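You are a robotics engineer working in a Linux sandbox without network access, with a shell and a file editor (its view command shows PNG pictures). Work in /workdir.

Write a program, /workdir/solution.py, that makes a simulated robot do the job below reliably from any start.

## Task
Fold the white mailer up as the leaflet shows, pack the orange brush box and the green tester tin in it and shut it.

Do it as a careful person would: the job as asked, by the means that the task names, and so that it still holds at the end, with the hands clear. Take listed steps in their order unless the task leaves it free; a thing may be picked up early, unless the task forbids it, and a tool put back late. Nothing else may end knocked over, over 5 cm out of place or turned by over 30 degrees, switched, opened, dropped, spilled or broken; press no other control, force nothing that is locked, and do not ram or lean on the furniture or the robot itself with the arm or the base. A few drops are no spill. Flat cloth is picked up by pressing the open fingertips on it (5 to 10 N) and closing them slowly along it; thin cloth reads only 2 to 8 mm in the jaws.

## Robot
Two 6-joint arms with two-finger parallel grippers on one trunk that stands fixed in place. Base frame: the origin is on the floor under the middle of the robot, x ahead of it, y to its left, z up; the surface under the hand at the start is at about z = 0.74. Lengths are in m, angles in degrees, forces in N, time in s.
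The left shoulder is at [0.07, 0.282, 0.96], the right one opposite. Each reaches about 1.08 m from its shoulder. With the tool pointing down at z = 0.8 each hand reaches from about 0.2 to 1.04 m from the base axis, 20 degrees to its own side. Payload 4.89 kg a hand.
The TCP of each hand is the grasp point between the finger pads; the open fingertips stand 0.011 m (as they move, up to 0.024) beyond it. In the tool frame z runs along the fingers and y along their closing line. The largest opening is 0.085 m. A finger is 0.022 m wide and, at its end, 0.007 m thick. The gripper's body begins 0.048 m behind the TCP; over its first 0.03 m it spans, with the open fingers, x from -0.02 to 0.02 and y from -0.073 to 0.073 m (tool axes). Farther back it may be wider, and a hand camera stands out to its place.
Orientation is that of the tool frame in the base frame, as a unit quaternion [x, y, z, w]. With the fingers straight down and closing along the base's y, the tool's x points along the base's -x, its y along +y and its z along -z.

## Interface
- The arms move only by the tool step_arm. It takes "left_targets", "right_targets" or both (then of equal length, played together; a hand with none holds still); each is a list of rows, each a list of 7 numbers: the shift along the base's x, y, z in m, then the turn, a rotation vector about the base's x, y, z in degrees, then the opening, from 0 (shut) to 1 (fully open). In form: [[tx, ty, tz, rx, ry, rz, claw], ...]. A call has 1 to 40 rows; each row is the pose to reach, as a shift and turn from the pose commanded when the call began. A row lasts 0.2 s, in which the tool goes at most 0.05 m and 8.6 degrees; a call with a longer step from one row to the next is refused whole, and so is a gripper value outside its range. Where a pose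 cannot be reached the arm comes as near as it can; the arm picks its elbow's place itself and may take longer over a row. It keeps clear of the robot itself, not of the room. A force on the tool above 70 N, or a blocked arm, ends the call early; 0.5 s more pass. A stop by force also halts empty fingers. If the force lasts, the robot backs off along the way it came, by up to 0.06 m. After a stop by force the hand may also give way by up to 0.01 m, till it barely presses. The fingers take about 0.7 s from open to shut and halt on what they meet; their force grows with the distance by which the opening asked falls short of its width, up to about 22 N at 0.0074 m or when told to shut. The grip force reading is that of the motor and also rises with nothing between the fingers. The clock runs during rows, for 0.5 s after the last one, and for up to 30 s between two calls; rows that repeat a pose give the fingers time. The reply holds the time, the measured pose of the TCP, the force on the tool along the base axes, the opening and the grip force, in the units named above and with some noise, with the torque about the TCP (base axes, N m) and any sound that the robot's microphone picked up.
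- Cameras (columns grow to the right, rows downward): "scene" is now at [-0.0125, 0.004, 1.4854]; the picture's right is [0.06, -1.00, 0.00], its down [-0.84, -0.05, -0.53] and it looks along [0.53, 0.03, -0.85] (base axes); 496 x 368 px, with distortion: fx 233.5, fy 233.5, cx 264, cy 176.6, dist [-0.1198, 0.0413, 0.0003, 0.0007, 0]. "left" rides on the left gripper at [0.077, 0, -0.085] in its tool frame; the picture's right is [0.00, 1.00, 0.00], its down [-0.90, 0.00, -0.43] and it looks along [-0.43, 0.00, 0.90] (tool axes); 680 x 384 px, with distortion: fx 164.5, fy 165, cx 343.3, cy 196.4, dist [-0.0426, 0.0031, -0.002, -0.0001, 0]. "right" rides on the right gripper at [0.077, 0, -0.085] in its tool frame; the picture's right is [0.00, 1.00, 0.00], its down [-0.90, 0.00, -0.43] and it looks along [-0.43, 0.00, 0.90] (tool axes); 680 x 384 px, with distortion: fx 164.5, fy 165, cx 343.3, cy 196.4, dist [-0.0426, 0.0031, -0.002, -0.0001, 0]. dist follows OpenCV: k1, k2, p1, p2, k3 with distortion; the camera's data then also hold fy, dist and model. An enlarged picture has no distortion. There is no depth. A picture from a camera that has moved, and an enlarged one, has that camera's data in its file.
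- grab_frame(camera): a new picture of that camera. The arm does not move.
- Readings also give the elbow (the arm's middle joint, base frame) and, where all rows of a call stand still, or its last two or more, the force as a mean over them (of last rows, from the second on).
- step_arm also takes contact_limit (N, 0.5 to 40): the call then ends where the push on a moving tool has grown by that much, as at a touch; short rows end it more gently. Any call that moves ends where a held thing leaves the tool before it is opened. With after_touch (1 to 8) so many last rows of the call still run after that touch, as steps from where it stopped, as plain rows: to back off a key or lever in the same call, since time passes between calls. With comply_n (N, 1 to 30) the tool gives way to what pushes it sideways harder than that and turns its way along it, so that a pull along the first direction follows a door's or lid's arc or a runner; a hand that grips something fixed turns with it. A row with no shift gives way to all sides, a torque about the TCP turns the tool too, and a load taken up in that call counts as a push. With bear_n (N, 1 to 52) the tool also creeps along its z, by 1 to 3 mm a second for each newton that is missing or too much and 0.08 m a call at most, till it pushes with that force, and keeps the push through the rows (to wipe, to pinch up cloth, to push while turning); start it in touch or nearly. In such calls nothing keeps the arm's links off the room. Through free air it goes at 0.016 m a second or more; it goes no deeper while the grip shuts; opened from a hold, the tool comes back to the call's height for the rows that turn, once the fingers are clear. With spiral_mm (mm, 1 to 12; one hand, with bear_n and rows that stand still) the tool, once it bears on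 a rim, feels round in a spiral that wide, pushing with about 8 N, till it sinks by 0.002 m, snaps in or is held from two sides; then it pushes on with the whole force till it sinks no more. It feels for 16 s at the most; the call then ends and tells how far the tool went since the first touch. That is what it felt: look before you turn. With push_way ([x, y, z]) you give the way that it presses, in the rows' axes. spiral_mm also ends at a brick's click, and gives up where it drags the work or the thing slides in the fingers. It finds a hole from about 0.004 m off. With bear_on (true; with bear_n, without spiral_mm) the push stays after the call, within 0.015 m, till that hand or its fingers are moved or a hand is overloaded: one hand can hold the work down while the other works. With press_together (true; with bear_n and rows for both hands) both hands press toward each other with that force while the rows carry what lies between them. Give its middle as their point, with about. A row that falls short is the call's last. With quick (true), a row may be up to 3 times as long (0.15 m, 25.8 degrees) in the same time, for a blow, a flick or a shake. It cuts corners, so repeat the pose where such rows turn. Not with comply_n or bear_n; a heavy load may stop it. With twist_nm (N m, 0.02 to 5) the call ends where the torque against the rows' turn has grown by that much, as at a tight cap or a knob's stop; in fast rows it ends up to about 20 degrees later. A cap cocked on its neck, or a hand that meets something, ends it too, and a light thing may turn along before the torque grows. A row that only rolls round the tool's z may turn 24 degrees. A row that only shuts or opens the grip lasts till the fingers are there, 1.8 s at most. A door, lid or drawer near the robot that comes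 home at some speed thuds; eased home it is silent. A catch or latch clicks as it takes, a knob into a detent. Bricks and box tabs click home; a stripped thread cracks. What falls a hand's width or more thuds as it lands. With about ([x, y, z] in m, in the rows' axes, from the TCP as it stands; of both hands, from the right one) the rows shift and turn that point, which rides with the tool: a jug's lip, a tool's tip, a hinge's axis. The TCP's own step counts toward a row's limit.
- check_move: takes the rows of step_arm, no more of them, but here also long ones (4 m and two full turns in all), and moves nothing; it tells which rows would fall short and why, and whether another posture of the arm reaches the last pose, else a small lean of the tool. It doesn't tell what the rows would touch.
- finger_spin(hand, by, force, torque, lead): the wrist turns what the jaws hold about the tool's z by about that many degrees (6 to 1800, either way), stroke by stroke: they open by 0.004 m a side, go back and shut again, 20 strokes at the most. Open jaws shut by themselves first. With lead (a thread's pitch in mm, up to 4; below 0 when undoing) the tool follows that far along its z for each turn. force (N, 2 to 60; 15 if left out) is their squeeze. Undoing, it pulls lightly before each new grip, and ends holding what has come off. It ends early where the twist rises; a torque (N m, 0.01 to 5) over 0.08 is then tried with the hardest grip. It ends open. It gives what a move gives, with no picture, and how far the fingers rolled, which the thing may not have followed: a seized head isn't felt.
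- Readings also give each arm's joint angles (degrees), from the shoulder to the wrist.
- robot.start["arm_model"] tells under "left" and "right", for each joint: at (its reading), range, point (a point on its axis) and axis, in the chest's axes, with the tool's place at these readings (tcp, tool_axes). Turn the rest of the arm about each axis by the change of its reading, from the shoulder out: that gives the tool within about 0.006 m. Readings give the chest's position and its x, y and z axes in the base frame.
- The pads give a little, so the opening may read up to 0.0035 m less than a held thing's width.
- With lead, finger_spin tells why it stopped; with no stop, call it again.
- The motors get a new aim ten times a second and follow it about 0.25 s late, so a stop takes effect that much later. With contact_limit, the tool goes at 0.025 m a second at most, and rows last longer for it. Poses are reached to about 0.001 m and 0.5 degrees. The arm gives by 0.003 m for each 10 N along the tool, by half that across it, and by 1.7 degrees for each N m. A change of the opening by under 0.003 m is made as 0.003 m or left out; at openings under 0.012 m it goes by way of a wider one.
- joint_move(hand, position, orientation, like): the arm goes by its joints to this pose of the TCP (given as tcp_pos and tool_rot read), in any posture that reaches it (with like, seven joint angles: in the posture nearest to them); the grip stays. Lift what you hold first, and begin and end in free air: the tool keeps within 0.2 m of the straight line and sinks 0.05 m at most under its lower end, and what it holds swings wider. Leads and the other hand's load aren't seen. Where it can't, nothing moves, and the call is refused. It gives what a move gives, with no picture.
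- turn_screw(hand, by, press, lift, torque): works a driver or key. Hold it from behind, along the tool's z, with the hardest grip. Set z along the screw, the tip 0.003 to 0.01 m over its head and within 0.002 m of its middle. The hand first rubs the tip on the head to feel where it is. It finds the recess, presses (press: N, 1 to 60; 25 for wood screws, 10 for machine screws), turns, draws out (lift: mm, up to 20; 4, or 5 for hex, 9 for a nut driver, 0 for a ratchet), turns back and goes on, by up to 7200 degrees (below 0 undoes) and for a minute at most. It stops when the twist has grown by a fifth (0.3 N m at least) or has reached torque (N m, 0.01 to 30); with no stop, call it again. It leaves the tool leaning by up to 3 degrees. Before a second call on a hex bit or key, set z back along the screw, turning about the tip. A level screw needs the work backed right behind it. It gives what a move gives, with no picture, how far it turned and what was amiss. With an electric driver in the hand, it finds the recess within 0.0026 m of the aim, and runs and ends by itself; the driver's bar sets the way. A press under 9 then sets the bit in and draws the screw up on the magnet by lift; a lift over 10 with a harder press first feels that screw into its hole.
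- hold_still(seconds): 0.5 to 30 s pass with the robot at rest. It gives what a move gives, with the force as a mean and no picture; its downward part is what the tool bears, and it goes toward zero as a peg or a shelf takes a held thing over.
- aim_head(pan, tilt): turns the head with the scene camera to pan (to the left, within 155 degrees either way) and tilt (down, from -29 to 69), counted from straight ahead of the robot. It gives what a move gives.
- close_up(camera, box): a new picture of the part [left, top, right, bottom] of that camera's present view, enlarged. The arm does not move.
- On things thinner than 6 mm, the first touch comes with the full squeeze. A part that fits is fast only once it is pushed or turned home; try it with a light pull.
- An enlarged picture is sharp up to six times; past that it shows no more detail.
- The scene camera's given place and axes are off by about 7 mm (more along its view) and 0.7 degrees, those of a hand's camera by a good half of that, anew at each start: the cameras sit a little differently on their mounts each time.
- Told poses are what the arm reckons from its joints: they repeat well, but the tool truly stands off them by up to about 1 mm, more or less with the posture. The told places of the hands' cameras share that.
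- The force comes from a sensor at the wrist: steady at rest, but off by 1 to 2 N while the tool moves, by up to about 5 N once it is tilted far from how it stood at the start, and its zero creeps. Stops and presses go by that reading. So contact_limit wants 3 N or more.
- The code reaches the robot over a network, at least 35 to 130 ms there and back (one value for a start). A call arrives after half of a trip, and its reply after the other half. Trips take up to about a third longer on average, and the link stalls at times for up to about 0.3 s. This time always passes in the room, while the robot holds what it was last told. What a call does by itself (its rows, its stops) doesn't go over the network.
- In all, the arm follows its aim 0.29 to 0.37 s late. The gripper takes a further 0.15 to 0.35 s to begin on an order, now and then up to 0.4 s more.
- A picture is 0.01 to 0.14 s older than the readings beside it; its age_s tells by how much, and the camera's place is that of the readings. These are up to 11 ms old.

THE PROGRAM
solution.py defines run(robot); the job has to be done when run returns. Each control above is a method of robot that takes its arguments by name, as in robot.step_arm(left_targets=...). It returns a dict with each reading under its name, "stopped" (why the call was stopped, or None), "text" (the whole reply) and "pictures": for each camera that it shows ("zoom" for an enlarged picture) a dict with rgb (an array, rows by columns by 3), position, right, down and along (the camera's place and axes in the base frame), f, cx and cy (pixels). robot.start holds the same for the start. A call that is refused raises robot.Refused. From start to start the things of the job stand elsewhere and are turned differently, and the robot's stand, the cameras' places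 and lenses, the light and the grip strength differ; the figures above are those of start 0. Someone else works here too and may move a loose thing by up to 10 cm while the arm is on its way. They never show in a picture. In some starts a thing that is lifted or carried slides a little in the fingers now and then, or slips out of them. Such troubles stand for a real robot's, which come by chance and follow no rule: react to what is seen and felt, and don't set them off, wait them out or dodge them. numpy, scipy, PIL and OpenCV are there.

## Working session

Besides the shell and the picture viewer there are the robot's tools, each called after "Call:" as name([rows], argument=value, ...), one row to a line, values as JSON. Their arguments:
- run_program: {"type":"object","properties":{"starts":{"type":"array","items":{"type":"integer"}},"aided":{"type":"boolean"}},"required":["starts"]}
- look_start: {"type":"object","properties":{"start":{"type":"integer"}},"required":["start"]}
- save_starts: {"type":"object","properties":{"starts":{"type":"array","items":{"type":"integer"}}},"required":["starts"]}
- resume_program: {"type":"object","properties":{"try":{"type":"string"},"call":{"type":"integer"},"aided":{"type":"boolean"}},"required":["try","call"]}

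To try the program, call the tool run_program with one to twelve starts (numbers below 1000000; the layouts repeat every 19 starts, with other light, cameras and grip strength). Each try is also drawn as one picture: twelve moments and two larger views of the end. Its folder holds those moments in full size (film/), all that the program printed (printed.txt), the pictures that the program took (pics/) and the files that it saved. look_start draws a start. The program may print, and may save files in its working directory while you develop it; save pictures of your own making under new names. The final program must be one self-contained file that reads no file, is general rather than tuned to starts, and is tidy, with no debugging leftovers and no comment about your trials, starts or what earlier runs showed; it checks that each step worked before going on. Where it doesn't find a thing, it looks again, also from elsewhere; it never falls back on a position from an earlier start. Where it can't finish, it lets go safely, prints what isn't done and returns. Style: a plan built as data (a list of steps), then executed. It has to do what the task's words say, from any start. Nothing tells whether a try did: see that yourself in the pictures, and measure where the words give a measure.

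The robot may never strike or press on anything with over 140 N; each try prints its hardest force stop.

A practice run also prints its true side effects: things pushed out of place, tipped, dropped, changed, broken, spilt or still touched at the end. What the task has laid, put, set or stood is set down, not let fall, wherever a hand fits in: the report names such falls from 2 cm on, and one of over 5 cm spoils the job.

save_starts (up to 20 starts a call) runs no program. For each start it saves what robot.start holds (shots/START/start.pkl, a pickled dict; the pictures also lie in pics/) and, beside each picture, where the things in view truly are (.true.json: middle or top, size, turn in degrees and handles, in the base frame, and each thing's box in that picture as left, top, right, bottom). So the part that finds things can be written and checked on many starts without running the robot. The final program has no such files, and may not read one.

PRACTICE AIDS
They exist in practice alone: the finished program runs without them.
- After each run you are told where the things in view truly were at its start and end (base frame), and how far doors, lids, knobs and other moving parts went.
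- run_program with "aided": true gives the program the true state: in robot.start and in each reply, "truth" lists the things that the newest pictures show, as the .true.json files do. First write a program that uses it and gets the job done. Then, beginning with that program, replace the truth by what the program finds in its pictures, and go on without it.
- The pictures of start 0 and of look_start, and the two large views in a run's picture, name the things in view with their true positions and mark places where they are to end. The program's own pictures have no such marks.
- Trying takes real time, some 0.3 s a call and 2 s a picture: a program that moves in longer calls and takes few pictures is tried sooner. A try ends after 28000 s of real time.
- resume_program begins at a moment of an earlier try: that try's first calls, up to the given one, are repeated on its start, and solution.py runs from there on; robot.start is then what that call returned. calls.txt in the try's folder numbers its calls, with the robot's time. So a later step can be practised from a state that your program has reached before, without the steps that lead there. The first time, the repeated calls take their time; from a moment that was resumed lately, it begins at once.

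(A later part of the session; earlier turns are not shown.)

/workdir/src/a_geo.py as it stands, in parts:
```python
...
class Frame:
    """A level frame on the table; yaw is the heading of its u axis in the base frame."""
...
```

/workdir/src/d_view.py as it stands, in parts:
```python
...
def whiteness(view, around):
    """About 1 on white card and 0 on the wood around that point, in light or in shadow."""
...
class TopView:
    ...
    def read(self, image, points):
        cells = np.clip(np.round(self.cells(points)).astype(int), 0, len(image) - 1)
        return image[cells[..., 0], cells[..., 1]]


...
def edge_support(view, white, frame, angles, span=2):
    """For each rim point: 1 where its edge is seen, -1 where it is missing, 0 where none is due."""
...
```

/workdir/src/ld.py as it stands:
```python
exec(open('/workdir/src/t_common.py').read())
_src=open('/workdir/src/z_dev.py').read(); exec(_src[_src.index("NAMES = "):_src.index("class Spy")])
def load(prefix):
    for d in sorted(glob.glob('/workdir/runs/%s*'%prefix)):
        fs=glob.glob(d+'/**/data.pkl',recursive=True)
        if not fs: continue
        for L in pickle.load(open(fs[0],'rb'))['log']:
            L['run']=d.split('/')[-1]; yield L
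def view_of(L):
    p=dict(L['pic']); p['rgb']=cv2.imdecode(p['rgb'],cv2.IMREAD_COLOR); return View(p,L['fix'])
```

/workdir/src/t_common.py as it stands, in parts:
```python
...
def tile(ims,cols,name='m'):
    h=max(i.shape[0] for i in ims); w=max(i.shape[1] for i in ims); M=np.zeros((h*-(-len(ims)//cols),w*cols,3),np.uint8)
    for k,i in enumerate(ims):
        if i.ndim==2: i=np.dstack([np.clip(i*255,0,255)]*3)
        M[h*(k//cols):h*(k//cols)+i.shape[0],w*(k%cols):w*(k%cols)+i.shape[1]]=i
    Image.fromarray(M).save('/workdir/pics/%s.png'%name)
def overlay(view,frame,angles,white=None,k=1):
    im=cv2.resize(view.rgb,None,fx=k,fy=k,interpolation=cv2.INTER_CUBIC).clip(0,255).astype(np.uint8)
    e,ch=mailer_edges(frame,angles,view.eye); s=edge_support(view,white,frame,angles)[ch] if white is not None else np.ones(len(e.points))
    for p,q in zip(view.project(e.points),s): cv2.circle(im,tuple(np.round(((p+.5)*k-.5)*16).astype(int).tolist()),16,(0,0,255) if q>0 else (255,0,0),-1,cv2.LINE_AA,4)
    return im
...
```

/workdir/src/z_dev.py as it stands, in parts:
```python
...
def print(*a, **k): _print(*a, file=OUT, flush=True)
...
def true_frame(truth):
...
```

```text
truly, at the start (base frame, m): white mailer middle [0.486, 0.039, 0.741], turned -63.0 degrees; orange brush box middle [0.637, -0.291, 0.748], turned -149.0 degrees; white mailer inside top [0.489, 0.041, 0.742], turned -63.0 degrees; green tester tin middle [0.591, 0.227, 0.75], turned -11.0 degrees; white mailer left lid wing middle [0.585, 0.2, 0.741], turned to -0.0 degrees (shut 90.0, open 0.0); white mailer left back ear middle [0.507, 0.17, 0.741], turned to 0.0 degrees (shut 90.0, open 0.0); white mailer left inner wall middle [0.407, 0.191, 0.741], turned to 0.0 degrees (shut 90.0, open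 0.0); white mailer left wall top middle [0.421, 0.165, 0.741], turned to 0.0 degrees (shut 90.0, open 0.0); white mailer left outer wall middle [0.434, 0.139, 0.741], turned to 0.0 degrees (shut 90.0, open 0.0); white mailer lid middle [0.628, 0.112, 0.741], turned to -0.0 degrees (shut 90.0, open 0.0); white mailer back wall middle [0.557, 0.076, 0.741], turned to -0.0 degrees (shut 90.0, open 0.0); white mailer tuck flap middle [0.696, 0.147, 0.741], turned to 0.0 degrees (shut 90.0, open 0.0); white mailer left front ear middle [0.367, 0.098, 0.741], turned to -0.0 degrees (shut 90.0, open 0.0); grey outer cup middle [0.625, -0.435, 0.772], turned -90.0 degrees; white cup liner middle [0.535, -0.43, 0.769], turned -90.0 degrees; white mailer right lid wing middle [0.674, 0.026, 0.741], turned to 0.0 degrees (shut 90.0, open 0.0)
truly, at the end (base frame, m): white mailer middle [0.481, 0.0, 0.741], turned -91.0 degrees; orange brush box middle [0.469, 0.003, 0.75], turned -91.0 degrees; white mailer inside top [0.485, 0.0, 0.742], turned -91.0 degrees; green tester tin middle [0.72, 0.25, 0.748], turned -10.0 degrees; green strainer middle [0.445, -0.435, 0.751], turned -90.0 degrees; white cup liner middle [0.535, -0.43, 0.769], turned -90.0 degrees; yellow cup lid middle [0.455, -0.51, 0.758], turned -90.0 degrees; grey outer cup middle [0.625, -0.435, 0.772], turned -90.0 degrees; white mailer right lid wing middle [0.535, -0.098, 0.849], turned to -0.0 degrees (shut 90.0, open 0.0); needle spring middle [0.45, -0.585, 0.758], turned -90.0 degrees; white mailer left lid wing middle [0.538, 0.097, 0.849], turned to -0.3 degrees (shut 90.0, open 0.0); white mailer right wall top middle [0.479, -0.083, 0.795], turned to 88.4 degrees (shut 90.0, open 0.0); white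 mailer left wall top middle [0.482, 0.084, 0.795], turned to 89.2 degrees (shut 90.0, open 0.0); white mailer left front ear middle [0.452, 0.085, 0.767], turned to 89.5 degrees (shut 90.0, open 0.0); paint needle middle [0.45, -0.635, 0.775], turned -90.0 degrees; white mailer right front ear middle [0.449, -0.083, 0.767], turned to 89.5 degrees (shut 90.0, open 0.0)
truly, parts that move: white mailer left lid wing turns from 90 (shut) to 0 (open) degrees: -0 at the start, -0.4 to 1.1 on the way, -0.3 at the end; white mailer left back ear turns from 90 (shut) to 0 (open) degrees: 0 at the start, -1.3 to 141.3 on the way, 89.5 at the end; white mailer left inner wall turns from 90 (shut) to 0 (open) degrees: 0 at the start, 0 to 106.2 on the way, 90 at the end; white mailer left wall top turns from 90 (shut) to 0 (open) degrees: 0 at the start, 0 to 103.2 on the way, 89.2 at the end; white mailer left outer wall turns from 90 (shut) to 0 (open) degrees: 0 at the start, 0 to 90.5 on the way, 89.5 at the end; white mailer lid turns from 90 (shut) to 0 (open) degrees: -0 at the start, -1.3 to 12.9 on the way, -1.3 at the end; white mailer back wall turns from 90 (shut) to 0 (open) degrees: -0 at the start, -0 to 95.8 on the way, 89.3 at the end; white mailer tuck flap turns from 90 (shut) to 0 (open) degrees: 0 at the start, 0 to 2.1 on the way, 0.9 at the end
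last step 8 False

start 9: the program ran to its end; ended at 664 s after 294 calls; force stops 2, the hardest at 149 N; side effects: none; picture: runs/058_start9/film.png
truly, at the start (base frame, m): white mailer middle [0.524, -0.075, 0.741], turned 7.0 degrees; orange brush box middle [0.597, -0.255, 0.748], turned 13.0 degrees; white mailer inside top [0.523, -0.071, 0.742], turned 7.0 degrees; green tester tin middle [0.658, 0.156, 0.748], turned 120.0 degrees; grey outer cup middle [0.575, -0.485, 0.772], turned -90.0 degrees; white mailer right lid wing middle [0.601, 0.097, 0.741], turned to 0.0 degrees (shut 90.0, open 0.0); white mailer tuck flap middle [0.495, 0.159, 0.741], turned to -0.0 degrees (shut 90.0, open 0.0); white mailer right front ear middle [0.639, -0.14, 0.741], turned to -0.0 degrees (shut 90.0, open 0.0); white mailer front wall middle [0.534, -0.155, 0.741], turned to 0.0 degrees (shut 90.0, open 0.0); white mailer lid middle [0.504, 0.084, 0.741], turned to -0.0 degrees (shut 90.0, open 0.0); white cup liner middle [0.485, -0.48, 0.769], turned -90.0 degrees; white mailer right back ear middle [0.62, 0.016, 0.741], turned to 0.0 degrees (shut 90.0, open 0.0); mailer leaflet middle [0.83, -0.062, 0.873], turned -87.0 degrees; white mailer back wall middle [0.514, 0.005, 0.741], turned to -0.0 degrees (shut 90.0, open 0.0); white mailer left front ear middle [0.427, -0.166, 0.741], turned to -0.0 degrees (shut 90.0, open 0.0); white mailer right outer wall middle [0.636, -0.061, 0.741], turned to -0.0 degrees (shut 90.0, open 0.0)
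truly, at the end (base frame, m): white mailer middle [0.484, 0.002, 0.741], turned -89.0 degrees; orange brush box middle [0.597, -0.255, 0.748], turned 13.0 degrees; white mailer inside top [0.488, 0.002, 0.742], turned -89.0 degrees; green tester tin middle [0.737, 0.208, 0.748], turned 120.0 degrees; white cup liner middle [0.485, -0.48, 0.769], turned -90.0 degrees; green strainer middle [0.395, -0.485, 0.751], turned -90.0 degrees; yellow cup lid middle [0.405, -0.56, 0.758], turned -90.0 degrees; grey outer cup middle [0.575, -0.485, 0.772], turned -90.0 degrees; white mailer left lid wing middle [0.537, 0.1, 0.849], turned to -0.1 degrees (shut 90.0, open 0.0); white mailer right lid wing middle [0.539, -0.095, 0.849], turned to 0.0 degrees (shut 90.0, open 0.0); white mailer left wall top middle [0.483, 0.086, 0.795], turned to 88.4 degrees (shut 90.0, open 0.0); white mailer right wall top middle [0.485, -0.082, 0.795], turned to 88.3 degrees (shut 90.0, open 0.0); needle spring middle [0.4, -0.635, 0.758], turned -90.0 degrees; white mailer right front ear middle [0.454, -0.082, 0.767], turned to 89.5 degrees (shut 90.0, open 0.0); white mailer right outer wall middle [0.485, -0.084, 0.768], turned to 89.5 degrees (shut 90.0, open 0.0); white mailer left inner wall middle [0.483, 0.083, 0.769], turned to 90.9 degrees (shut 90.0, open 0.0)
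truly, parts that move: white mailer right lid wing turns from 90 (shut) to 0 (open) degrees: 0 at the start, 0 to 1.7 on the way, 0 at the end; white mailer tuck flap turns from 90 (shut) to 0 (open) degrees: -0 at the start, -0 to 2.3 on the way, 0.3 at the end; white mailer right front ear turns from 90 (shut) to 0 (open) degrees: -0 at the start, -21.7 to 150.2 on the way, 89.5 at the end; white mailer front wall turns from 90 (shut) to 0 (open) degrees: 0 at the start, 0 to 146.9 on the way, 89.3 at the end; white mailer lid turns from 90 (shut) to 0 (open) degrees: -0 at the start, -1.2 to 12.9 on the way, 0.5 at the end; white mailer right back ear turns from 90 (shut) to 0 (open) degrees: 0 at the start, -4.2 to 141.3 on the way, 89.5 at the end; white mailer back wall turns from 90 (shut) to 0 (open) degrees: -0 at the start, -0 to 95.4 on the way, 89.4 at the end; white mailer left front ear turns from 90 (shut) to 0 (open) degrees: -0 at the start, -21.7 to 147.7 on the way, 89.5 at the end
last step 8 False

start 10: the program ran to its end; ended at 734 s after 314 calls; force stops 0; side effects: none; picture: runs/058_start10/film.png
truly, at the start (base frame, m): white mailer middle [0.457, -0.077, 0.741], turned -59.0 degrees; orange brush box middle [0.461, -0.319, 0.748], turned 108.0 degrees; white mailer inside top [0.46, -0.075, 0.742], turned -59.0 degrees; green tester tin middle [0.585, 0.169, 0.748], turned -2.0 degrees; white mailer left lid wing middle [0.545, 0.09, 0.741], turned to 0.0 degrees (shut 90.0, open 0.0); mailer leaflet middle [0.838, 0.058, 0.873], turned -98.0 degrees; grey outer cup middle [0.575, -0.435, 0.772], turned -90.0 degrees; white mailer tuck flap middle [0.659, 0.045, 0.741], turned to -0.0 degrees (shut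 90.0, open 0.0); white mailer lid middle [0.594, 0.005, 0.741], turned to -0.0 degrees (shut 90.0, open 0.0); black cup collar middle [0.625, -0.53, 0.748], turned 90.0 degrees; white cup liner middle [0.485, -0.43, 0.769], turned -90.0 degrees; white mailer left back ear middle [0.469, 0.055, 0.741], turned to 0.0 degrees (shut 90.0, open 0.0); spray gun leaflet middle [0.794, -0.64, 0.873], turned -90.0 degrees; white mailer back wall middle [0.526, -0.036, 0.741], turned to -0.0 degrees (shut 90.0, open 0.0); white mailer right inner wall middle [0.545, -0.224, 0.741], turned to 0.0 degrees (shut 90.0, open 0.0); white mailer right lid wing middle [0.646, -0.077, 0.741], turned to 0.0 degrees (shut 90.0, open 0.0)
truly, at the end (base frame, m): white mailer middle [0.48, -0.002, 0.741], turned -96.0 degrees; orange brush box middle [0.468, 0.001, 0.75], turned 84.0 degrees; white mailer inside top [0.484, -0.002, 0.742], turned -96.0 degrees; green tester tin middle [0.617, 0.215, 0.748], turned -2.0 degrees; white cup liner middle [0.485, -0.43, 0.769], turned -90.0 degrees; green strainer middle [0.395, -0.435, 0.751], turned -90.0 degrees; yellow cup lid middle [0.405, -0.51, 0.758], turned -90.0 degrees; grey outer cup middle [0.575, -0.435, 0.772], turned -90.0 degrees; white mailer right lid wing middle [0.526, -0.105, 0.849], turned to 0.1 degrees (shut 90.0, open 0.0); needle spring middle [0.4, -0.585, 0.758], turned -90.0 degrees; white mailer left lid wing middle [0.545, 0.089, 0.849], turned to -0.0 degrees (shut 90.0, open 0.0); white mailer right wall top middle [0.471, -0.085, 0.795], turned to 88.5 degrees (shut 90.0, open 0.0); white mailer left wall top middle [0.489, 0.081, 0.795], turned to 88.6 degrees (shut 90.0, open 0.0); paint needle middle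 [0.4, -0.635, 0.775], turned -90.0 degrees; white mailer right outer wall middle [0.471, -0.088, 0.768], turned to 89.5 degrees (shut 90.0, open 0.0); white mailer left front ear middle [0.458, 0.084, 0.767], turned to 89.5 degrees (shut 90.0, open 0.0)
truly, parts that move: white mailer left lid wing turns from 90 (shut) to 0 (open) degrees: 0 at the start, -0.2 to 1.5 on the way, -0 at the end; white mailer tuck flap turns from 90 (shut) to 0 (open) degrees: -0 at the start, -0 to 2.2 on the way, 0.5 at the end; white mailer lid turns from 90 (shut) to 0 (open) degrees: -0 at the start, -1 to 13.1 on the way, -1 at the end; white mailer left back ear turns from 90 (shut) to 0 (open) degrees: 0 at the start, -1.3 to 145.1 on the way, 89.5 at the end; white mailer back wall turns from 90 (shut) to 0 (open) degrees: -0 at the start, -0 to 95.8 on the way, 89.3 at the end; white mailer right inner wall turns from 90 (shut) to 0 (open) degrees: 0 at the start, 0 to 105.5 on the way, 90.7 at the end; white mailer right lid wing turns from 90 (shut) to 0 (open) degrees: 0 at the start, 0 to 1.8 on the way, 0.1 at the end; white mailer left inner wall turns from 90 (shut) to 0 (open) degrees: 0 at the start, -0.1 to 95.6 on the way, 90.6 at the end
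last step 8 False

start 12: the program ran to its end; ended at 223 s after 126 calls; force stops 0; side effects: none; picture: runs/058_start12/film.png
truly, at the start (base frame, m): white mailer middle [0.436, 0.13, 0.741], turned -57.0 degrees; orange brush box middle [0.52, -0.254, 0.748], turned -14.0 degrees; white mailer inside top [0.439, 0.133, 0.742], turned -57.0 degrees; green tester tin middle [0.631, 0.26, 0.75], turned -58.0 degrees; white mailer left lid wing middle [0.519, 0.3, 0.741], turned to 0.0 degrees (shut 90.0, open 0.0); white mailer tuck flap middle [0.634, 0.258, 0.741], turned to -0.0 degrees (shut 90.0, open 0.0); white mailer lid middle [0.57, 0.217, 0.741], turned to -0.0 degrees (shut 90.0, open 0.0); white mailer left back ear middle [0.444, 0.263, 0.741], turned to 0.0 degrees (shut 90.0, open 0.0); white mailer back wall middle [0.504, 0.174, 0.741], turned to -0.0 degrees (shut 90.0, open 0.0); white mailer right inner wall middle [0.528, -0.013, 0.741], turned to 0.0 degrees (shut 90.0, open 0.0); white mailer right lid wing middle [0.624, 0.136, 0.741], turned to 0.0 degrees (shut 90.0, open 0.0); white mailer right wall top middle [0.513, 0.011, 0.741], turned to 0.0 degrees (shut 90.0, open 0.0); white mailer left outer wall middle [0.375, 0.225, 0.741], turned to -0.0 degrees (shut 90.0, open 0.0); white mailer left wall top middle [0.359, 0.25, 0.741], turned to 0.0 degrees (shut 90.0, open 0.0); mailer leaflet middle [0.808, -0.057, 0.873], turned -96.0 degrees; white mailer left inner wall middle [0.343, 0.274, 0.741], turned to 0.0 degrees (shut 90.0, open 0.0)
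truly, at the end (base frame, m): white mailer middle [0.438, 0.132, 0.741], turned -57.0 degrees; orange brush box middle [0.536, -0.272, 0.748], turned 16.0 degrees; white mailer inside top [0.442, 0.134, 0.742], turned -57.0 degrees; green tester tin middle [0.705, 0.288, 0.748], turned -58.0 degrees; white cup liner middle [0.485, -0.38, 0.769], turned -90.0 degrees; green strainer middle [0.395, -0.385, 0.751], turned -90.0 degrees; yellow cup lid middle [0.405, -0.46, 0.758], turned -90.0 degrees; white mailer left inner wall middle [0.344, 0.275, 0.741], turned to -0.0 degrees (shut 90.0, open 0.0); white mailer left back ear middle [0.445, 0.264, 0.741], turned to 0.0 degrees (shut 90.0, open 0.0); white mailer left wall top middle [0.36, 0.251, 0.741], turned to -0.0 degrees (shut 90.0, open 0.0); white mailer left lid wing middle [0.519, 0.302, 0.741], turned to -0.0 degrees (shut 90.0, open 0.0); white mailer left outer wall middle [0.376, 0.226, 0.741], turned to 0.2 degrees (shut 90.0, open 0.0); grey outer cup middle [0.575, -0.385, 0.772], turned -90.0 degrees; white mailer left front ear middle [0.332, 0.189, 0.766], turned to -5.5 degrees (shut 90.0, open 0.0); needle spring middle [0.4, -0.535, 0.758], turned -90.0 degrees; paint needle middle [0.4, -0.585, 0.775], turned -90.0 degrees
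truly, parts that move: white mailer left lid wing turns from 90 (shut) to 0 (open) degrees: 0 at the start, 0 to 0 on the way, -0 at the end; white mailer tuck flap turns from 90 (shut) to 0 (open) degrees: -0 at the start, -0.1 to -0 on the way, -0.1 at the end; white mailer lid turns from 90 (shut) to 0 (open) degrees: -0 at the start, -0 to -0 on the way, -0 at the end; white mailer left back ear turns from 90 (shut) to 0 (open) degrees: 0 at the start, 0 to 0 on the way, 0 at the end; white mailer back wall turns from 90 (shut) to 0 (open) degrees: -0 at the start, -0 to 0.1 on the way, 0 at the end; white mailer right inner wall turns from 90 (shut) to 0 (open) degrees: 0 at the start, 0 to 0 on the way, -0 at the end; white mailer right lid wing turns from 90 (shut) to 0 (open) degrees: 0 at the start, 0 to 0 on the way, 0 at the end; white mailer right wall top turns from 90 (shut) to 0 (open) degrees: 0 at the start, 0 to 0 on the way, -0 at the end
last step 2 False

start 14: the program ran to its end; ended at 382 s after 172 calls; force stops 0; side effects: none; picture: runs/058_start14/film.png
truly, at the start (base frame, m): white mailer middle [0.595, 0.035, 0.741], turned -44.0 degrees; orange brush box middle [0.851, -0.245, 0.748], turned 8.0 degrees; white mailer inside top [0.598, 0.038, 0.742], turned -44.0 degrees; green tester tin middle [0.581, 0.211, 0.75], turned 63.0 degrees; light switch rocker middle [0.697, 0.626, 1.193], turned to 7.0 degrees (shut -7.0, open 7.0); white mailer right front ear middle [0.617, -0.095, 0.741], turned to -0.0 degrees (shut 90.0, open 0.0); white mailer front wall middle [0.539, -0.022, 0.741], turned to -0.0 degrees (shut 90.0, open 0.0); white mailer left lid wing middle [0.636, 0.219, 0.741], turned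 to 0.0 degrees (shut 90.0, open 0.0); white mailer right outer wall middle [0.676, -0.043, 0.741], turned to 0.0 degrees (shut 90.0, open 0.0); white mailer right wall top middle [0.697, -0.063, 0.741], turned to -0.0 degrees (shut 90.0, open 0.0); white mailer right inner wall middle [0.718, -0.083, 0.741], turned to -0.0 degrees (shut 90.0, open 0.0); white mailer left back ear middle [0.572, 0.166, 0.741], turned to -0.0 degrees (shut 90.0, open 0.0); white mailer left front ear middle [0.463, 0.052, 0.741], turned to -0.0 degrees (shut 90.0, open 0.0); white mailer tuck flap middle [0.758, 0.206, 0.741], turned to -0.0 degrees (shut 90.0, open 0.0); white mailer lid middle [0.706, 0.151, 0.741], turned to 0.0 degrees (shut 90.0, open 0.0); white mailer right back ear middle [0.726, 0.018, 0.741], turned to 0.0 degrees (shut 90.0, open 0.0)
truly, at the end (base frame, m): white mailer middle [0.529, 0.063, 0.741], turned -90.0 degrees; orange brush box middle [0.851, -0.245, 0.748], turned 8.0 degrees; white mailer inside top [0.533, 0.063, 0.742], turned -90.0 degrees; green tester tin middle [0.671, 0.321, 0.748], turned 63.0 degrees; white mailer left front ear middle [0.47, 0.17, 0.766], turned to -8.3 degrees (shut 90.0, open 0.0); white mailer left inner wall middle [0.529, 0.234, 0.741], turned to -0.0 degrees (shut 90.0, open 0.0); white mailer left wall top middle [0.529, 0.206, 0.741], turned to -0.0 degrees (shut 90.0, open 0.0); white mailer left outer wall middle [0.529, 0.176, 0.741], turned to 0.3 degrees (shut 90.0, open 0.0); white mailer left back ear middle [0.599, 0.17, 0.76], turned to 0.1 degrees (shut 90.0, open 0.0); white mailer left lid wing middle [0.654, 0.161, 0.821], turned to 0.1 degrees (shut 90.0, open 0.0); white mailer right inner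 wall middle [0.529, -0.108, 0.741], turned to 0.1 degrees (shut 90.0, open 0.0); white mailer front wall middle [0.474, 0.063, 0.768], turned to 86.2 degrees (shut 90.0, open 0.0); white mailer right front ear middle [0.471, -0.043, 0.766], turned to -8.3 degrees (shut 90.0, open 0.0); white mailer right wall top middle [0.529, -0.079, 0.741], turned to -0.1 degrees (shut 90.0, open 0.0); white mailer right outer wall middle [0.529, -0.05, 0.741], turned to -0.0 degrees (shut 90.0, open 0.0); white mailer back wall middle [0.601, 0.064, 0.761], turned to 47.8 degrees (shut 90.0, open 0.0)
truly, parts that move: light switch rocker turns from -7 (shut) to 7 (open) degrees: 7 at the start, 7 to 7 on the way, 7 at the end; white mailer right front ear turns from 90 (shut) to 0 (open) degrees: -0 at the start, -20.7 to -0 on the way, -8.3 at the end; white mailer front wall turns from 90 (shut) to 0 (open) degrees: -0 at the start, -0 to 146.5 on the way, 86.2 at the end; white mailer left lid wing turns from 90 (shut) to 0 (open) degrees: 0 at the start, 0 to 0.2 on the way, 0.1 at the end; white mailer right outer wall turns from 90 (shut) to 0 (open) degrees: 0 at the start, 0 to 3.4 on the way, -0 at the end; white mailer right wall top turns from 90 (shut) to 0 (open) degrees: -0 at the start, -0.3 to 1.5 on the way, -0.1 at the end; white mailer right inner wall turns from 90 (shut) to 0 (open) degrees: -0 at the start, -0 to 1.3 on the way, 0.1 at the end; white mailer left back ear turns from 90 (shut) to 0 (open) degrees: -0 at the start, -0 to 0.1 on the way, 0.1 at the end
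last step 3 False

start 15: the program ran to its end; ended at 781 s after 327 calls; force stops 0; side effects: none; picture: runs/058_start15/film.png
truly, at the start (base frame, m): white mailer middle [0.334, 0.035, 0.741], turned -64.0 degrees; orange brush box middle [0.507, -0.184, 0.748], turned 86.0 degrees; white mailer inside top [0.338, 0.037, 0.742], turned -64.0 degrees; green tester tin middle [0.336, 0.3, 0.748], turned 174.0 degrees; mailer leaflet middle [0.717, -0.016, 0.873], turned -94.0 degrees; white mailer left lid wing middle [0.436, 0.195, 0.741], turned to 0.0 degrees (shut 90.0, open 0.0); white mailer right lid wing middle [0.522, 0.02, 0.741], turned to 0.0 degrees (shut 90.0, open 0.0); white mailer tuck flap middle [0.546, 0.14, 0.741], turned to -0.0 degrees (shut 90.0, open 0.0); white mailer right back ear middle [0.453, -0.025, 0.741], turned to 0.0 degrees (shut 90.0, open 0.0); white mailer lid middle [0.478, 0.106, 0.741], turned to -0.0 degrees (shut 90.0, open 0.0); white mailer right inner wall middle [0.41, -0.118, 0.741], turned to 0.0 degrees (shut 90.0, open 0.0); white mailer left back ear middle [0.358, 0.166, 0.741], turned to 0.0 degrees (shut 90.0, open 0.0); white mailer right wall top middle [0.398, -0.092, 0.741], turned to 0.0 degrees (shut 90.0, open 0.0); white mailer right outer wall middle [0.385, -0.066, 0.741], turned to -0.0 degrees (shut 90.0, open 0.0); grey outer cup middle [0.475, -0.385, 0.772], turned -90.0 degrees; white mailer back wall middle [0.407, 0.071, 0.741], turned to -0.0 degrees (shut 90.0, open 0.0)
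truly, at the end (base frame, m): white mailer middle [0.477, 0.119, 0.741], turned -85.0 degrees; orange brush box middle [0.466, 0.117, 0.75], turned 95.0 degrees; white mailer inside top [0.481, 0.12, 0.742], turned -85.0 degrees; green tester tin middle [0.721, 0.305, 0.748], turned 175.0 degrees; white cup liner middle [0.385, -0.38, 0.769], turned -90.0 degrees; white mailer left lid wing middle [0.524, 0.222, 0.849], turned to -0.0 degrees (shut 90.0, open 0.0); grey outer cup middle [0.475, -0.385, 0.772], turned -90.0 degrees; white mailer left wall top middle [0.47, 0.203, 0.795], turned to 88.3 degrees (shut 90.0, open 0.0); green strainer middle [0.295, -0.385, 0.751], turned -90.0 degrees; yellow cup lid middle [0.305, -0.46, 0.758], turned -90.0 degrees; white mailer left outer wall middle [0.469, 0.205, 0.768], turned to 89.5 degrees (shut 90.0, open 0.0); white mailer tuck flap middle [0.536, 0.125, 0.924], turned to 0.4 degrees (shut 90.0, open 0.0); white mailer left inner wall middle [0.47, 0.2, 0.769], turned to 90.9 degrees (shut 90.0, open 0.0); white mailer left back ear middle [0.5, 0.206, 0.767], turned to 89.5 degrees (shut 90.0, open 0.0); black cup collar middle [0.525, -0.48, 0.748], turned 90.0 degrees; white mailer lid middle [0.533, 0.125, 0.847], turned to -1.3 degrees (shut 90.0, open 0.0)
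truly, parts that move: white mailer left lid wing turns from 90 (shut) to 0 (open) degrees: 0 at the start, 0 to 1.4 on the way, -0 at the end; white mailer right lid wing turns from 90 (shut) to 0 (open) degrees: 0 at the start, 0 to 2.2 on the way, 0.1 at the end; white mailer tuck flap turns from 90 (shut) to 0 (open) degrees: -0 at the start, -0 to 2.2 on the way, 0.4 at the end; white mailer right back ear turns from 90 (shut) to 0 (open) degrees: 0 at the start, -4.3 to 141.3 on the way, 89.5 at the end; white mailer lid turns from 90 (shut) to 0 (open) degrees: -0 at the start, -1.3 to 13.2 on the way, -1.3 at the end; white mailer right inner wall turns from 90 (shut) to 0 (open) degrees: 0 at the start, 0 to 105 on the way, 90.7 at the end; white mailer left back ear turns from 90 (shut) to 0 (open) degrees: 0 at the start, -1.2 to 142.8 on the way, 89.5 at the end; white mailer right wall top turns from 90 (shut) to 0 (open) degrees: 0 at the start, -0.4 to 102.1 on the way, 88.5 at the end
last step 8 False

start 16: the program ran to its end; ended at 711 s after 321 calls; force stops 1, the hardest at 70 N; side effects: none; picture: runs/058_start16/film.png
truly, at the start (base frame, m): white mailer middle [0.363, -0.134, 0.741], turned -117.0 degrees; orange brush box middle [0.584, -0.397, 0.748], turned 39.0 degrees; white mailer inside top [0.367, -0.136, 0.742], turned -117.0 degrees; green tester tin middle [0.561, 0.061, 0.748], turned -142.0 degrees; mailer leaflet middle [0.754, -0.081, 0.873], turned -86.0 degrees; grey outer cup middle [0.475, -0.535, 0.772], turned -90.0 degrees; white mailer left lid wing middle [0.551, -0.122, 0.741], turned to 0.0 degrees (shut 90.0, open 0.0); white mailer left inner wall middle [0.442, 0.018,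 0.741], turned to 0.0 degrees (shut 90.0, open 0.0); white mailer left back ear middle [0.482, -0.075, 0.741], turned to 0.0 degrees (shut 90.0, open 0.0); white cup liner middle [0.385, -0.53, 0.769], turned -90.0 degrees; white mailer left wall top middle [0.429, -0.007, 0.741], turned to 0.0 degrees (shut 90.0, open 0.0); black cup collar middle [0.525, -0.63, 0.748], turned 90.0 degrees; white mailer left outer wall middle [0.415, -0.033, 0.741], turned to -0.0 degrees (shut 90.0, open 0.0); yellow cup lid middle [0.305, -0.61, 0.758], turned -90.0 degrees; green strainer middle [0.295, -0.535, 0.751], turned -90.0 degrees; spray gun leaflet middle [0.694, -0.74, 0.873], turned -90.0 degrees
truly, at the end (base frame, m): white mailer middle [0.46, 0.008, 0.741], turned -84.0 degrees; orange brush box middle [0.464, -0.204, 0.748], turned 96.0 degrees; white mailer inside top [0.464, 0.009, 0.742], turned -84.0 degrees; green tester tin middle [0.449, -0.383, 0.748], turned -142.0 degrees; white cup liner middle [0.385, -0.53, 0.769], turned -90.0 degrees; grey outer cup middle [0.475, -0.535, 0.772], turned -90.0 degrees; white mailer left lid wing middle [0.504, 0.111, 0.849], turned to -0.1 degrees (shut 90.0, open 0.0); green strainer middle [0.295, -0.535, 0.751], turned -90.0 degrees; white mailer left wall top middle [0.452, 0.091, 0.795], turned to 89.0 degrees (shut 90.0, open 0.0); white mailer right lid wing middle [0.525, -0.083, 0.849], turned to 0.2 degrees (shut 90.0, open 0.0); white mailer left outer wall middle [0.451, 0.094, 0.768], turned to 89.5 degrees (shut 90.0, open 0.0); white mailer right wall top middle [0.469, -0.075, 0.795], turned to 88.8 degrees (shut 90.0, open 0.0); white mailer left inner wall middle [0.452, 0.089, 0.769], turned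 to 90.2 degrees (shut 90.0, open 0.0); yellow cup lid middle [0.305, -0.61, 0.758], turned -90.0 degrees; white mailer right front ear middle [0.439, -0.078, 0.767], turned to 89.5 degrees (shut 90.0, open 0.0); white mailer right outer wall middle [0.469, -0.077, 0.768], turned to 89.5 degrees (shut 90.0, open 0.0)
truly, parts that move: white mailer left lid wing turns from 90 (shut) to 0 (open) degrees: 0 at the start, -0.1 to 1.5 on the way, -0.1 at the end; white mailer left inner wall turns from 90 (shut) to 0 (open) degrees: 0 at the start, 0 to 97.6 on the way, 90.2 at the end; white mailer left back ear turns from 90 (shut) to 0 (open) degrees: 0 at the start, -1.3 to 146.6 on the way, 89.5 at the end; white mailer left wall top turns from 90 (shut) to 0 (open) degrees: 0 at the start, 0 to 101.5 on the way, 89 at the end; white mailer left outer wall turns from 90 (shut) to 0 (open) degrees: -0 at the start, -0 to 90.3 on the way, 89.5 at the end; white mailer right lid wing turns from 90 (shut) to 0 (open) degrees: 0 at the start, 0 to 1.2 on the way, 0.2 at the end; white mailer right back ear turns from 90 (shut) to 0 (open) degrees: 0 at the start, -4.2 to 141.3 on the way, 89.5 at the end; white mailer right inner wall turns from 90 (shut) to 0 (open) degrees: 0 at the start, 0 to 104.2 on the way, 90.4 at the end
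last step 8 False

start 17: the program ran to its end; ended at 713 s after 305 calls; force stops 0; side effects: none; picture: runs/058_start17/film.png
truly, at the start (base frame, m): white mailer middle [0.545, -0.06, 0.741], turned -126.0 degrees; orange brush box middle [0.449, -0.348, 0.748], turned -113.0 degrees; white mailer inside top [0.548, -0.063, 0.742], turned -126.0 degrees; green tester tin middle [0.708, 0.138, 0.748], turned 84.0 degrees; white mailer left inner wall middle [0.646, 0.078, 0.741], turned to 0.0 degrees (shut 90.0, open 0.0); white mailer right lid wing middle [0.617, -0.234, 0.741], turned to 0.0 degrees (shut 90.0, open 0.0); white mailer left wall top middle [0.629, 0.054, 0.741], turned to 0.0 degrees (shut 90.0, open 0.0); white mailer tuck flap middle [0.735, -0.2, 0.741], turned to -0.0 degrees (shut 90.0, open 0.0); white mailer left outer wall middle [0.612, 0.031, 0.741], turned to -0.0 degrees (shut 90.0, open 0.0); white mailer left front ear middle [0.545, 0.073, 0.741], turned to -0.0 degrees (shut 90.0, open 0.0); white mailer lid middle [0.674, -0.155, 0.741], turned to -0.0 degrees (shut 90.0, open 0.0); mailer leaflet middle [0.898, -0.181, 0.873], turned -91.0 degrees; white mailer left back ear middle [0.672, -0.021, 0.741], turned to 0.0 degrees (shut 90.0, open 0.0); white mailer right back ear middle [0.545, -0.193, 0.741], turned to 0.0 degrees (shut 90.0, open 0.0); grey outer cup middle [0.625, -0.535, 0.772], turned -90.0 degrees; white mailer back wall middle [0.61, -0.108, 0.741], turned to -0.0 degrees (shut 90.0, open 0.0)
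truly, at the end (base frame, m): white mailer middle [0.484, -0.002, 0.741], turned -90.0 degrees; orange brush box middle [0.473, -0.002, 0.75], turned -90.0 degrees; white mailer inside top [0.488, -0.002, 0.742], turned -90.0 degrees; green tester tin middle [0.794, 0.144, 0.748], turned 84.0 degrees; green strainer middle [0.445, -0.535, 0.751], turned -90.0 degrees; white cup liner middle [0.535, -0.53, 0.769], turned -90.0 degrees; white mailer right lid wing middle [0.54, -0.1, 0.849], turned to 0.0 degrees (shut 90.0, open 0.0); white mailer left lid wing middle [0.541, 0.095, 0.849], turned to 0.0 degrees (shut 90.0, open 0.0); white mailer right wall top middle [0.484, -0.086, 0.795], turned to 88.6 degrees (shut 90.0, open 0.0); yellow cup lid middle [0.455, -0.61, 0.758], turned -90.0 degrees; white mailer left wall top middle [0.485, 0.082, 0.795], turned to 88.5 degrees (shut 90.0, open 0.0); white mailer left front ear middle [0.454, 0.082, 0.767], turned to 89.5 degrees (shut 90.0, open 0.0); white mailer right outer wall middle [0.484, -0.088, 0.768], turned to 89.5 degrees (shut 90.0, open 0.0); grey outer cup middle [0.625, -0.535, 0.772], turned -90.0 degrees; white mailer left outer wall middle [0.485, 0.084, 0.768], turned to 89.5 degrees (shut 90.0, open 0.0); white mailer right inner wall middle [0.484, -0.083, 0.769], turned to 90.6 degrees (shut 90.0, open 0.0)
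truly, parts that move: white mailer left inner wall turns from 90 (shut) to 0 (open) degrees: 0 at the start, 0 to 106.2 on the way, 90.8 at the end; white mailer right lid wing turns from 90 (shut) to 0 (open) degrees: 0 at the start, 0 to 1.6 on the way, 0 at the end; white mailer left wall top turns from 90 (shut) to 0 (open) degrees: 0 at the start, 0 to 103.2 on the way, 88.5 at the end; white mailer tuck flap turns from 90 (shut) to 0 (open) degrees: -0 at the start, -0 to 1 on the way, 0.2 at the end; white mailer left outer wall turns from 90 (shut) to 0 (open) degrees: -0 at the start, -0 to 90.4 on the way, 89.5 at the end; white mailer left front ear turns from 90 (shut) to 0 (open) degrees: -0 at the start, -14.6 to 148.7 on the way, 89.5 at the end; white mailer lid turns from 90 (shut) to 0 (open) degrees: -0 at the start, -1.5 to 12.9 on the way, -1.5 at the end; white mailer left back ear turns from 90 (shut) to 0 (open) degrees: 0 at the start, -1.2 to 143.7 on the way, 89.5 at the end
last step 8 False

start 18: the program ran to its end; ended at 536 s after 236 calls; force stops 0; side effects: none; picture: runs/058_start18/film.png
truly, at the start (base frame, m): white mailer middle [0.346, -0.151, 0.741], turned -82.0 degrees; orange brush box middle [0.591, -0.297, 0.748], turned -165.0 degrees; white mailer inside top [0.35, -0.15, 0.742], turned -82.0 degrees; green tester tin middle [0.483, 0.176, 0.748], turned -132.0 degrees; grey outer cup middle [0.475, -0.485, 0.772], turned -90.0 degrees; white mailer right lid wing middle [0.519, -0.226, 0.741], turned to 0.0 degrees (shut 90.0, open 0.0); mailer leaflet middle [0.736, -0.005, 0.873], turned -85.0 degrees; white mailer right back ear middle [0.438, -0.246, 0.741], turned to 0.0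 degrees (shut 90.0, open 0.0); white cup liner middle [0.385, -0.48, 0.769], turned -90.0 degrees; white mailer right inner wall middle [0.369, -0.321, 0.741], turned to 0.0 degrees (shut 90.0, open 0.0); white mailer right wall top middle [0.365, -0.292, 0.741], turned to 0.0 degrees (shut 90.0, open 0.0); white mailer right outer wall middle [0.361, -0.263, 0.741], turned to -0.0 degrees (shut 90.0, open 0.0); black cup collar middle [0.525, -0.58, 0.748], turned 90.0 degrees; white mailer lid middle [0.505, -0.13, 0.741], turned to -0.0 degrees (shut 90.0, open 0.0); white mailer tuck flap middle [0.58, -0.12, 0.741], turned to -0.0 degrees (shut 90.0, open 0.0); white mailer back wall middle [0.426, -0.14, 0.741], turned to -0.0 degrees (shut 90.0, open 0.0)
truly, at the end (base frame, m): white mailer middle [0.409, -0.033, 0.741], turned -86.0 degrees; orange brush box middle [0.591, -0.297, 0.748], turned -165.0 degrees; white mailer inside top [0.413, -0.033, 0.742], turned -86.0 degrees; green tester tin middle [0.497, 0.199, 0.748], turned -132.0 degrees; white cup liner middle [0.385, -0.48, 0.769], turned -90.0 degrees; grey outer cup middle [0.475, -0.485, 0.772], turned -90.0 degrees; white mailer right lid wing middle [0.485, -0.125, 0.848], turned to 1.0 degrees (shut 90.0, open 0.0); green strainer middle [0.295, -0.485, 0.751], turned -90.0 degrees; white mailer right inner wall middle [0.422, -0.204, 0.741], turned to 0.4 degrees (shut 90.0, open 0.0); white mailer right wall top middle [0.419, -0.175, 0.741], turned to -0.4 degrees (shut 90.0, open 0.0); white mailer right front ear middle [0.358, -0.144, 0.766], turned to -8.3 degrees (shut 90.0, open 0.0); yellow cup lid middle [0.305, -0.56, 0.758], turned -90.0 degrees; white mailer right back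 ear middle [0.475, -0.135, 0.766], turned to -1.2 degrees (shut 90.0, open 0.0); white mailer right outer wall middle [0.417, -0.146, 0.741], turned to 0.0 degrees (shut 90.0, open 0.0); white mailer left lid wing middle [0.471, 0.069, 0.848], turned to 0.2 degrees (shut 90.0, open 0.0); white mailer left inner wall middle [0.396, 0.138, 0.741], turned to -0.0 degrees (shut 90.0, open 0.0)
truly, parts that move: white mailer right lid wing turns from 90 (shut) to 0 (open) degrees: 0 at the start, 0 to 1.1 on the way, 1 at the end; white mailer right back ear turns from 90 (shut) to 0 (open) degrees: 0 at the start, -4.4 to 0 on the way, -1.2 at the end; white mailer right inner wall turns from 90 (shut) to 0 (open) degrees: 0 at the start, 0 to 1.3 on the way, 0.4 at the end; white mailer right wall top turns from 90 (shut) to 0 (open) degrees: 0 at the start, -0.4 to 1.6 on the way, -0.4 at the end; white mailer right outer wall turns from 90 (shut) to 0 (open) degrees: -0 at the start, -0 to 3.6 on the way, 0 at the end; white mailer lid turns from 90 (shut) to 0 (open) degrees: -0 at the start, -0 to 12.9 on the way, 1.1 at the end; white mailer tuck flap turns from 90 (shut) to 0 (open) degrees: -0 at the start, -0 to 2.1 on the way, 1.3 at the end; white mailer back wall turns from 90 (shut) to 0 (open) degrees: -0 at the start, -0 to 97 on the way, 81 at the end
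last step 4 False
```

```bash
cd /workdir; for k in 3 5 9 16; do echo == $k; sed -n '/^7 #/,$p' runs/058_start$k/log.txt | grep -v 'held thing' | cut -c1-200 | grep -v '^END'; done; for k in 4 12 14 18; do echo == $k; grep -v 'held thing' runs/058_start$k/log.txt | tail -14| cut -c1-170 | grep -v '^END'; done
```

```text
== 3
7 #351 832s fold the right side wall ok F10@341 Lbe 90 Linner 91 Louter 90 Rinner 91 Rbe 90 Router 90 Rtop 89
pack the brush box: the mailer does not look as it should
pack the brush box: the mailer does not look as it should
pack the brush box: the mailer does not look as it should
pack the brush box: the mailer does not look as it should
pack the brush box: the mailer does not look as it should
  look384 [30.  -4.3  0. ] moved 4  | 
  find387 orang is_packed ('NONE', [0.408, -0.319, 0.748])
  packed False [279.8 -55.8   0. ] yaw 87
  look388 [30.1 -1.6 -0. ] moved 3  | 
  find389 orang find [0.3 3.5 0.5 0.4]
  look397 [30.1 -1.   0. ] moved 1 back 96/89 front 149/89 | 
  set down [ -1.6 -10.7  27.7] [ 1.  -1.  -0.3]
pack the brush box: the mailer does not look as it should
  look417 [ 694.9 -262.1   58.7] moved 304 Louter 101/90 | 
  !418 right hand out of reach, approached as far as the arm can: row 19 (row 19: joint 3 at its 
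  !418 STOP stopped in row 19 (right hand): the force on the tool passed its limit ['view_from', 'come', 'travel', 'move']
pack the brush box: the right hand was stopped: stopped in row 19 (right hand): the force on the tool passed its limit at 70 N (the readings are from after the stop); the commanded pose is now the mea
8 #420 937s pack the brush box FAILED F19@402 
== 5
7 #254 631s fold the right side wall ok F8@244 Linner 91 Ltop 88 Louter 90 Lbe 90 back 89 Router 90 Rtop 89
  look255 [ 0.2  2.6 -0.2] moved 0 Rfe 98/90 | 
  look264 [0.2 2.3 0.4] moved 0 Rfe 98/90 Rbe 82/90 | 
  set down [ -1.6 -10.8  13.4] [-0.2 -0.1 -0.1]
pack the brush box: the mailer does not look as it should
  look282 [ 0.1  2.4 -0.3] moved 1  | 
  packed False [ -2.1 -11.4   1.6] yaw -0
  look286 [ 0.1  2.2 -0.3] moved 0  | 
pack the brush box: the mailer does not look as it should
  look295 [ 0.1  2.1 -0.3] moved 0  | 
  packed False [ -2.4 -11.3   1.6] yaw -0
  look299 [ 0.1  2.2 -0.3] moved 0  | 
pack the brush box: the mailer does not look as it should
  look308 [ 0.   2.2 -0.3] moved 0  | 
  packed False [ -2.2 -11.7   1.6] yaw -0
  look312 [ 0.1  2.1 -0.3] moved 0  | 
pack the brush box: the mailer does not look as it should
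  look321 [ 0.1  2.  -0.2] moved 0  | 
  packed False [ -2.3 -11.5   1.6] yaw -0
8 #324 776s pack the brush box FAILED F2@324 front 89 lid -2 Rbe 90 Rinner 91
== 9
7 #242 597s fold the right side wall ok F8@232 Linner 91 back 89 Lbe 90 Router 90 Rtop 88
pack the brush box: the mailer does not look as it should
pack the brush box: the mailer does not look as it should
pack the brush box: the mailer does not look as it should
pack the brush box: the mailer does not look as it should
pack the brush box: the mailer does not look as it should
pack the brush box: the mailer does not look as it should
pack the brush box: the mailer does not look as it should
  look287 [ 727.4 -315.3   78.8] moved 257 Lfe 70/90 Louter 119/90 Rfe 78/90 Router 107/90 | 
  !288 right hand out of reach, approached as far as the arm can: row 19 (row 19: joint 3 at its 
  !288 STOP stopped in row 20 (right hand): the force on the tool passed its limit ['view_from', 'come', 'travel', 'move']
pack the brush box: the right hand was stopped: stopped in row 20 (right hand): the force on the tool passed its limit at 149 N (the readings are from after the stop); the commanded pose is now the me
  !289 STOP stopped in row 1 (right hand): the force on the tool passed its limit  ['let_go', 'rest', 'travel', 'move']
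letting go: the left hand was stopped: stopped in row 1 (right hand): the force on the tool passed its limit at 133 N (the readings are from after the stop); the commanded pose is now the measured one
8 #293 664s pack the brush box FAILED F14@288 
== 16
7 #242 590s fold the right side wall ok F11@232 Rtop 89 back 88 front 87
  look243 [1.4 0.1 0.3] moved 0 Lbe 68/90 | 
  find246 orang pick_up [-6.2  4.4  0.   0.4]
pack the brush box: the fingers met something beside the orange brush box
  look252 [1.3 0.1 0.3] moved 0 Lbe 68/90 | 
  find255 orang is_packed ('NONE', [0.65, -0.443, 0.748])
  packed False [445.2 111.2  -0.4] yaw -60
  look256 [ 1.4 -0.1  0.2] moved 0 Lbe 68/90 | 
  find257 orang find ('NONE', [0.65, -0.443, 0.748])
  find258 orang find ('NONE', [0.65, -0.443, 0.748])
  find259 orang find ('NONE', [0.65, -0.443, 0.748])
  find260 orang find ('NONE', [0.65, -0.443, 0.748])
  find261 orang find ('NONE', [0.65, -0.443, 0.748])
  find262 orang find ('NONE', [0.65, -0.443, 0.748])
  find265 orang find ('NONE', [0.65, -0.443, 0.748])
  find268 orang find ('NONE', [0.65, -0.443, 0.748])
  find271 orang find ('NONE', [0.65, -0.443, 0.748])
pack the brush box: the mailer does not look as it should
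  set down [-284.6  -94.6    4.9] [ 0.1 -0.1  0.3]
pack the brush box: the mailer does not look as it should
pack the brush box: the mailer does not look as it should
pack the brush box: the mailer does not look as it should
pack the brush box: the mailer does not look as it should
  look317 [ 645.3 -348.4   71.8] moved 510 Louter 113/90 Rfe 71/90 Router 100/90 | 
  !318 STOP stopped in row 17 (right hand): the force on the tool passed its limit ['view_from', 'come', 'travel', 'move']
pack the brush box: the right hand was stopped: stopped in row 17 (right hand): the force on the tool passed its limit at 70 N (the readings are from after the stop); the commanded pose is now the mea
8 #320 711s pack the brush box FAILED F1@320 Rbe 90 Rinner 90 Router 90
== 4
  blank [ 469.3  -35.9 -108.3] z 740.1 A [472.   0. -85.] C [480.   0. -90.]
0 #67 103s find the mailer and the  ok F1@61 
  set down [-0.  -0.5  5.4] [ 0.  -0.1  1. ]
  look106 [0.5 0.9 0.3] moved 2  | front 62/None
  !110 right hand out of reach, approached as far as the arm can: row 15 (row 15: the arm would m
  look112 [0.9 0.8 0. ] moved 0 front 62/87 | 
  look124 [1.2 0.2 0.1] moved 0 front 62/70 | 
  look137 [ 0.6  0.  -0.2] moved 1  | front 60/None
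  look142 [1.  0.2 0.1] moved 0 front 60/88 | 
  look155 [ 1.1 -0.1 -0.2] moved 1  | front 60/None
  look160 [0.9 0.2 0.1] moved 0 front 60/88 | 
  look173 [ 0.9 -0.3 -0. ] moved 1  | front 60/None
1 #173 365s raise the front wall FAILED F9@129 Rfe -12 Lfe -12 front 88
== 12
  find108 orang find [-2.   4.4 -0.3 -0. ]
  !109 left hand out of reach, approached as far as the arm can: row 12 (row 12: the arm would me
  !110 left hand out of reach, approached as far as the arm can: row 1 (row 1: the arm would meet
  !111 left hand out of reach, approached as far as the arm can: row 1 (row 1: the arm would meet
lift the lid: the left hand does not reach its place
  look115 [ 0.7 -0.8 -0.4] moved 0  | back 0/None
  find118 orang find [-1.9  4.4 -0.3 -0. ]
  !119 left hand out of reach, approached as far as the arm can: row 12 (row 12: the arm would me
  !120 left hand out of reach, approached as far as the arm can: row 1 (row 1: the arm would meet
  !121 left hand out of reach, approached as far as the arm can: row 1 (row 1: the arm would meet
lift the lid: the left hand does not reach its place
  look125 [ 0.7 -0.8 -0.4] moved 0  | back 0/None
2 #125 220s lift the lid FAILED F1@122 
== 14
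  find148 green find [ 0.7 -3.9  0.3  0. ]
  find149 orang find [-4.9  2.1  0.  -0.2]
  !154 the left forearm leant on something, up to 73 N
  !154 STOP stopped in row 14 (left hand): the arm was blocked (forearm on somethi ['stand_back', 'come', 'travel', 'move']
stand the back wall up: the left hand was stopped: stopped in row 14 (left hand): the arm was blocked (forearm on something outside); the commanded pose is now the measur
  look159 [ 1.5 -0.3 -0.3] moved 2  | back 49/47.8
  find161 green find [ 0.7 -3.9  0.3  0. ]
  find162 orang find [-4.9  2.1  0.  -0.2]
  !167 the left forearm leant on something, up to 35 N
  !167 STOP stopped in row 14 (left hand): the arm was blocked (forearm on somethi ['stand_back', 'come', 'travel', 'move']
stand the back wall up: the left hand was stopped: stopped in row 14 (left hand): the arm was blocked (forearm on something outside); the commanded pose is now the measur
  look171 [ 1.5 -0.3 -0.2] moved 0  | back 49/47.8
3 #171 380s stand the back wall up FAILED F3@167 
== 18
  !209 left hand out of reach, approached as far as the arm can: row 16 (row 16: the arm would me
  !210 left hand out of reach, approached as far as the arm can: row 1 (row 1: the arm would meet
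  !211 left hand out of reach, approached as far as the arm can: row 1 (row 1: the arm would meet
fold in the left ears: the left hand does not reach its place
  !212 left hand out of reach, approached as far as the arm can: row 1 (row 1: the arm would meet
  look218 [-0.4 -0.1 -0. ] moved 1  | Lfe -8/None Lbe -2/None
  !226 left hand out of reach, approached as far as the arm can: row 17 (row 17: the arm would me
  !227 left hand out of reach, approached as far as the arm can: row 1 (row 1: the arm would meet
  !228 left hand out of reach, approached as far as the arm can: row 1 (row 1: the arm would meet
fold in the left ears: the left hand does not reach its place
  !229 left hand out of reach, approached as far as the arm can: row 1 (row 1: the arm would meet
  look235 [-0.1 -0.1 -0.1] moved 0  | Lfe -8/None Lbe -2/None
4 #235 532s fold in the left ears FAILED F2@231 back 81
```

```bash
cd /workdir/src; cat > t16.py <<'E'
# overlay of the model at the true place on chosen pictures: t16.py run:n ...
import sys
exec(open('ld.py').read())
ims=[]
for a in sys.argv[1:]:
    r,n=a.split(':'); L=[l for l in load(r) if l['run']==r and l['n']==int(n)][0]; v=view_of(L); F=Frame(*L['mailer']); w=whiteness(v,F.origin)
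    s=edge_support(v,w,F,L['angles']); print(a,L['who'][:3],'share %.2f n %d'%((s>0).sum()/max((s!=0).sum(),1),(s!=0).sum()), F.place, true_frame(L['truth']).place, v.rgb.shape)
    ims+=[cv2.resize(overlay(v,F,L['angles'],w),(560,416)),cv2.resize(np.clip(w,0,1),(560,416))]
tile(ims,2)
E
python3 - <<'E'
exec(open('/workdir/src/ld.py').read())
for r,a,b in (('058_start5',275,283),('058_start9',242,250),('058_start3',350,358),('058_start4',104,107)):
    print(r,[(l['n'],l['who'][1]) for l in load(r) if l['run']==r and a<=l['n']<=b])
E
```

```text
058_start5 [(275, 'look'), (276, 'look'), (277, 'look'), (278, 'look'), (282, 'look')]
058_start9 [(242, 'look'), (243, 'look'), (244, 'look'), (245, 'look'), (246, 'look'), (249, 'look'), (250, 'look')]
058_start3 [(351, 'look'), (352, 'look'), (353, 'look'), (354, 'look'), (355, 'look'), (358, 'look')]
058_start4 [(106, 'look'), (107, 'look')]
```

```bash
cd /workdir/src; python3 t16.py 058_start5:275 058_start9:243 058_start4:106
```

```text
058_start5:275 ['zoom', 'look', 'spy_look'] share 0.30 n 236 [441.11  -6.31 -94.2 ] [441.82  -8.74 -94.35] (369, 496, 3)
058_start9:243 ['zoom', 'look', 'spy_look'] share 0.80 n 246 [484.87   2.82 -89.2 ] [484.     2.   -89.33] (369, 496, 3)
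058_start4:106 ['zoom', 'look', 'spy_look'] share 0.69 n 299 [ 469.2   -36.5  -108.27] [ 469.94  -37.93 -108.88] (369, 496, 3)
```

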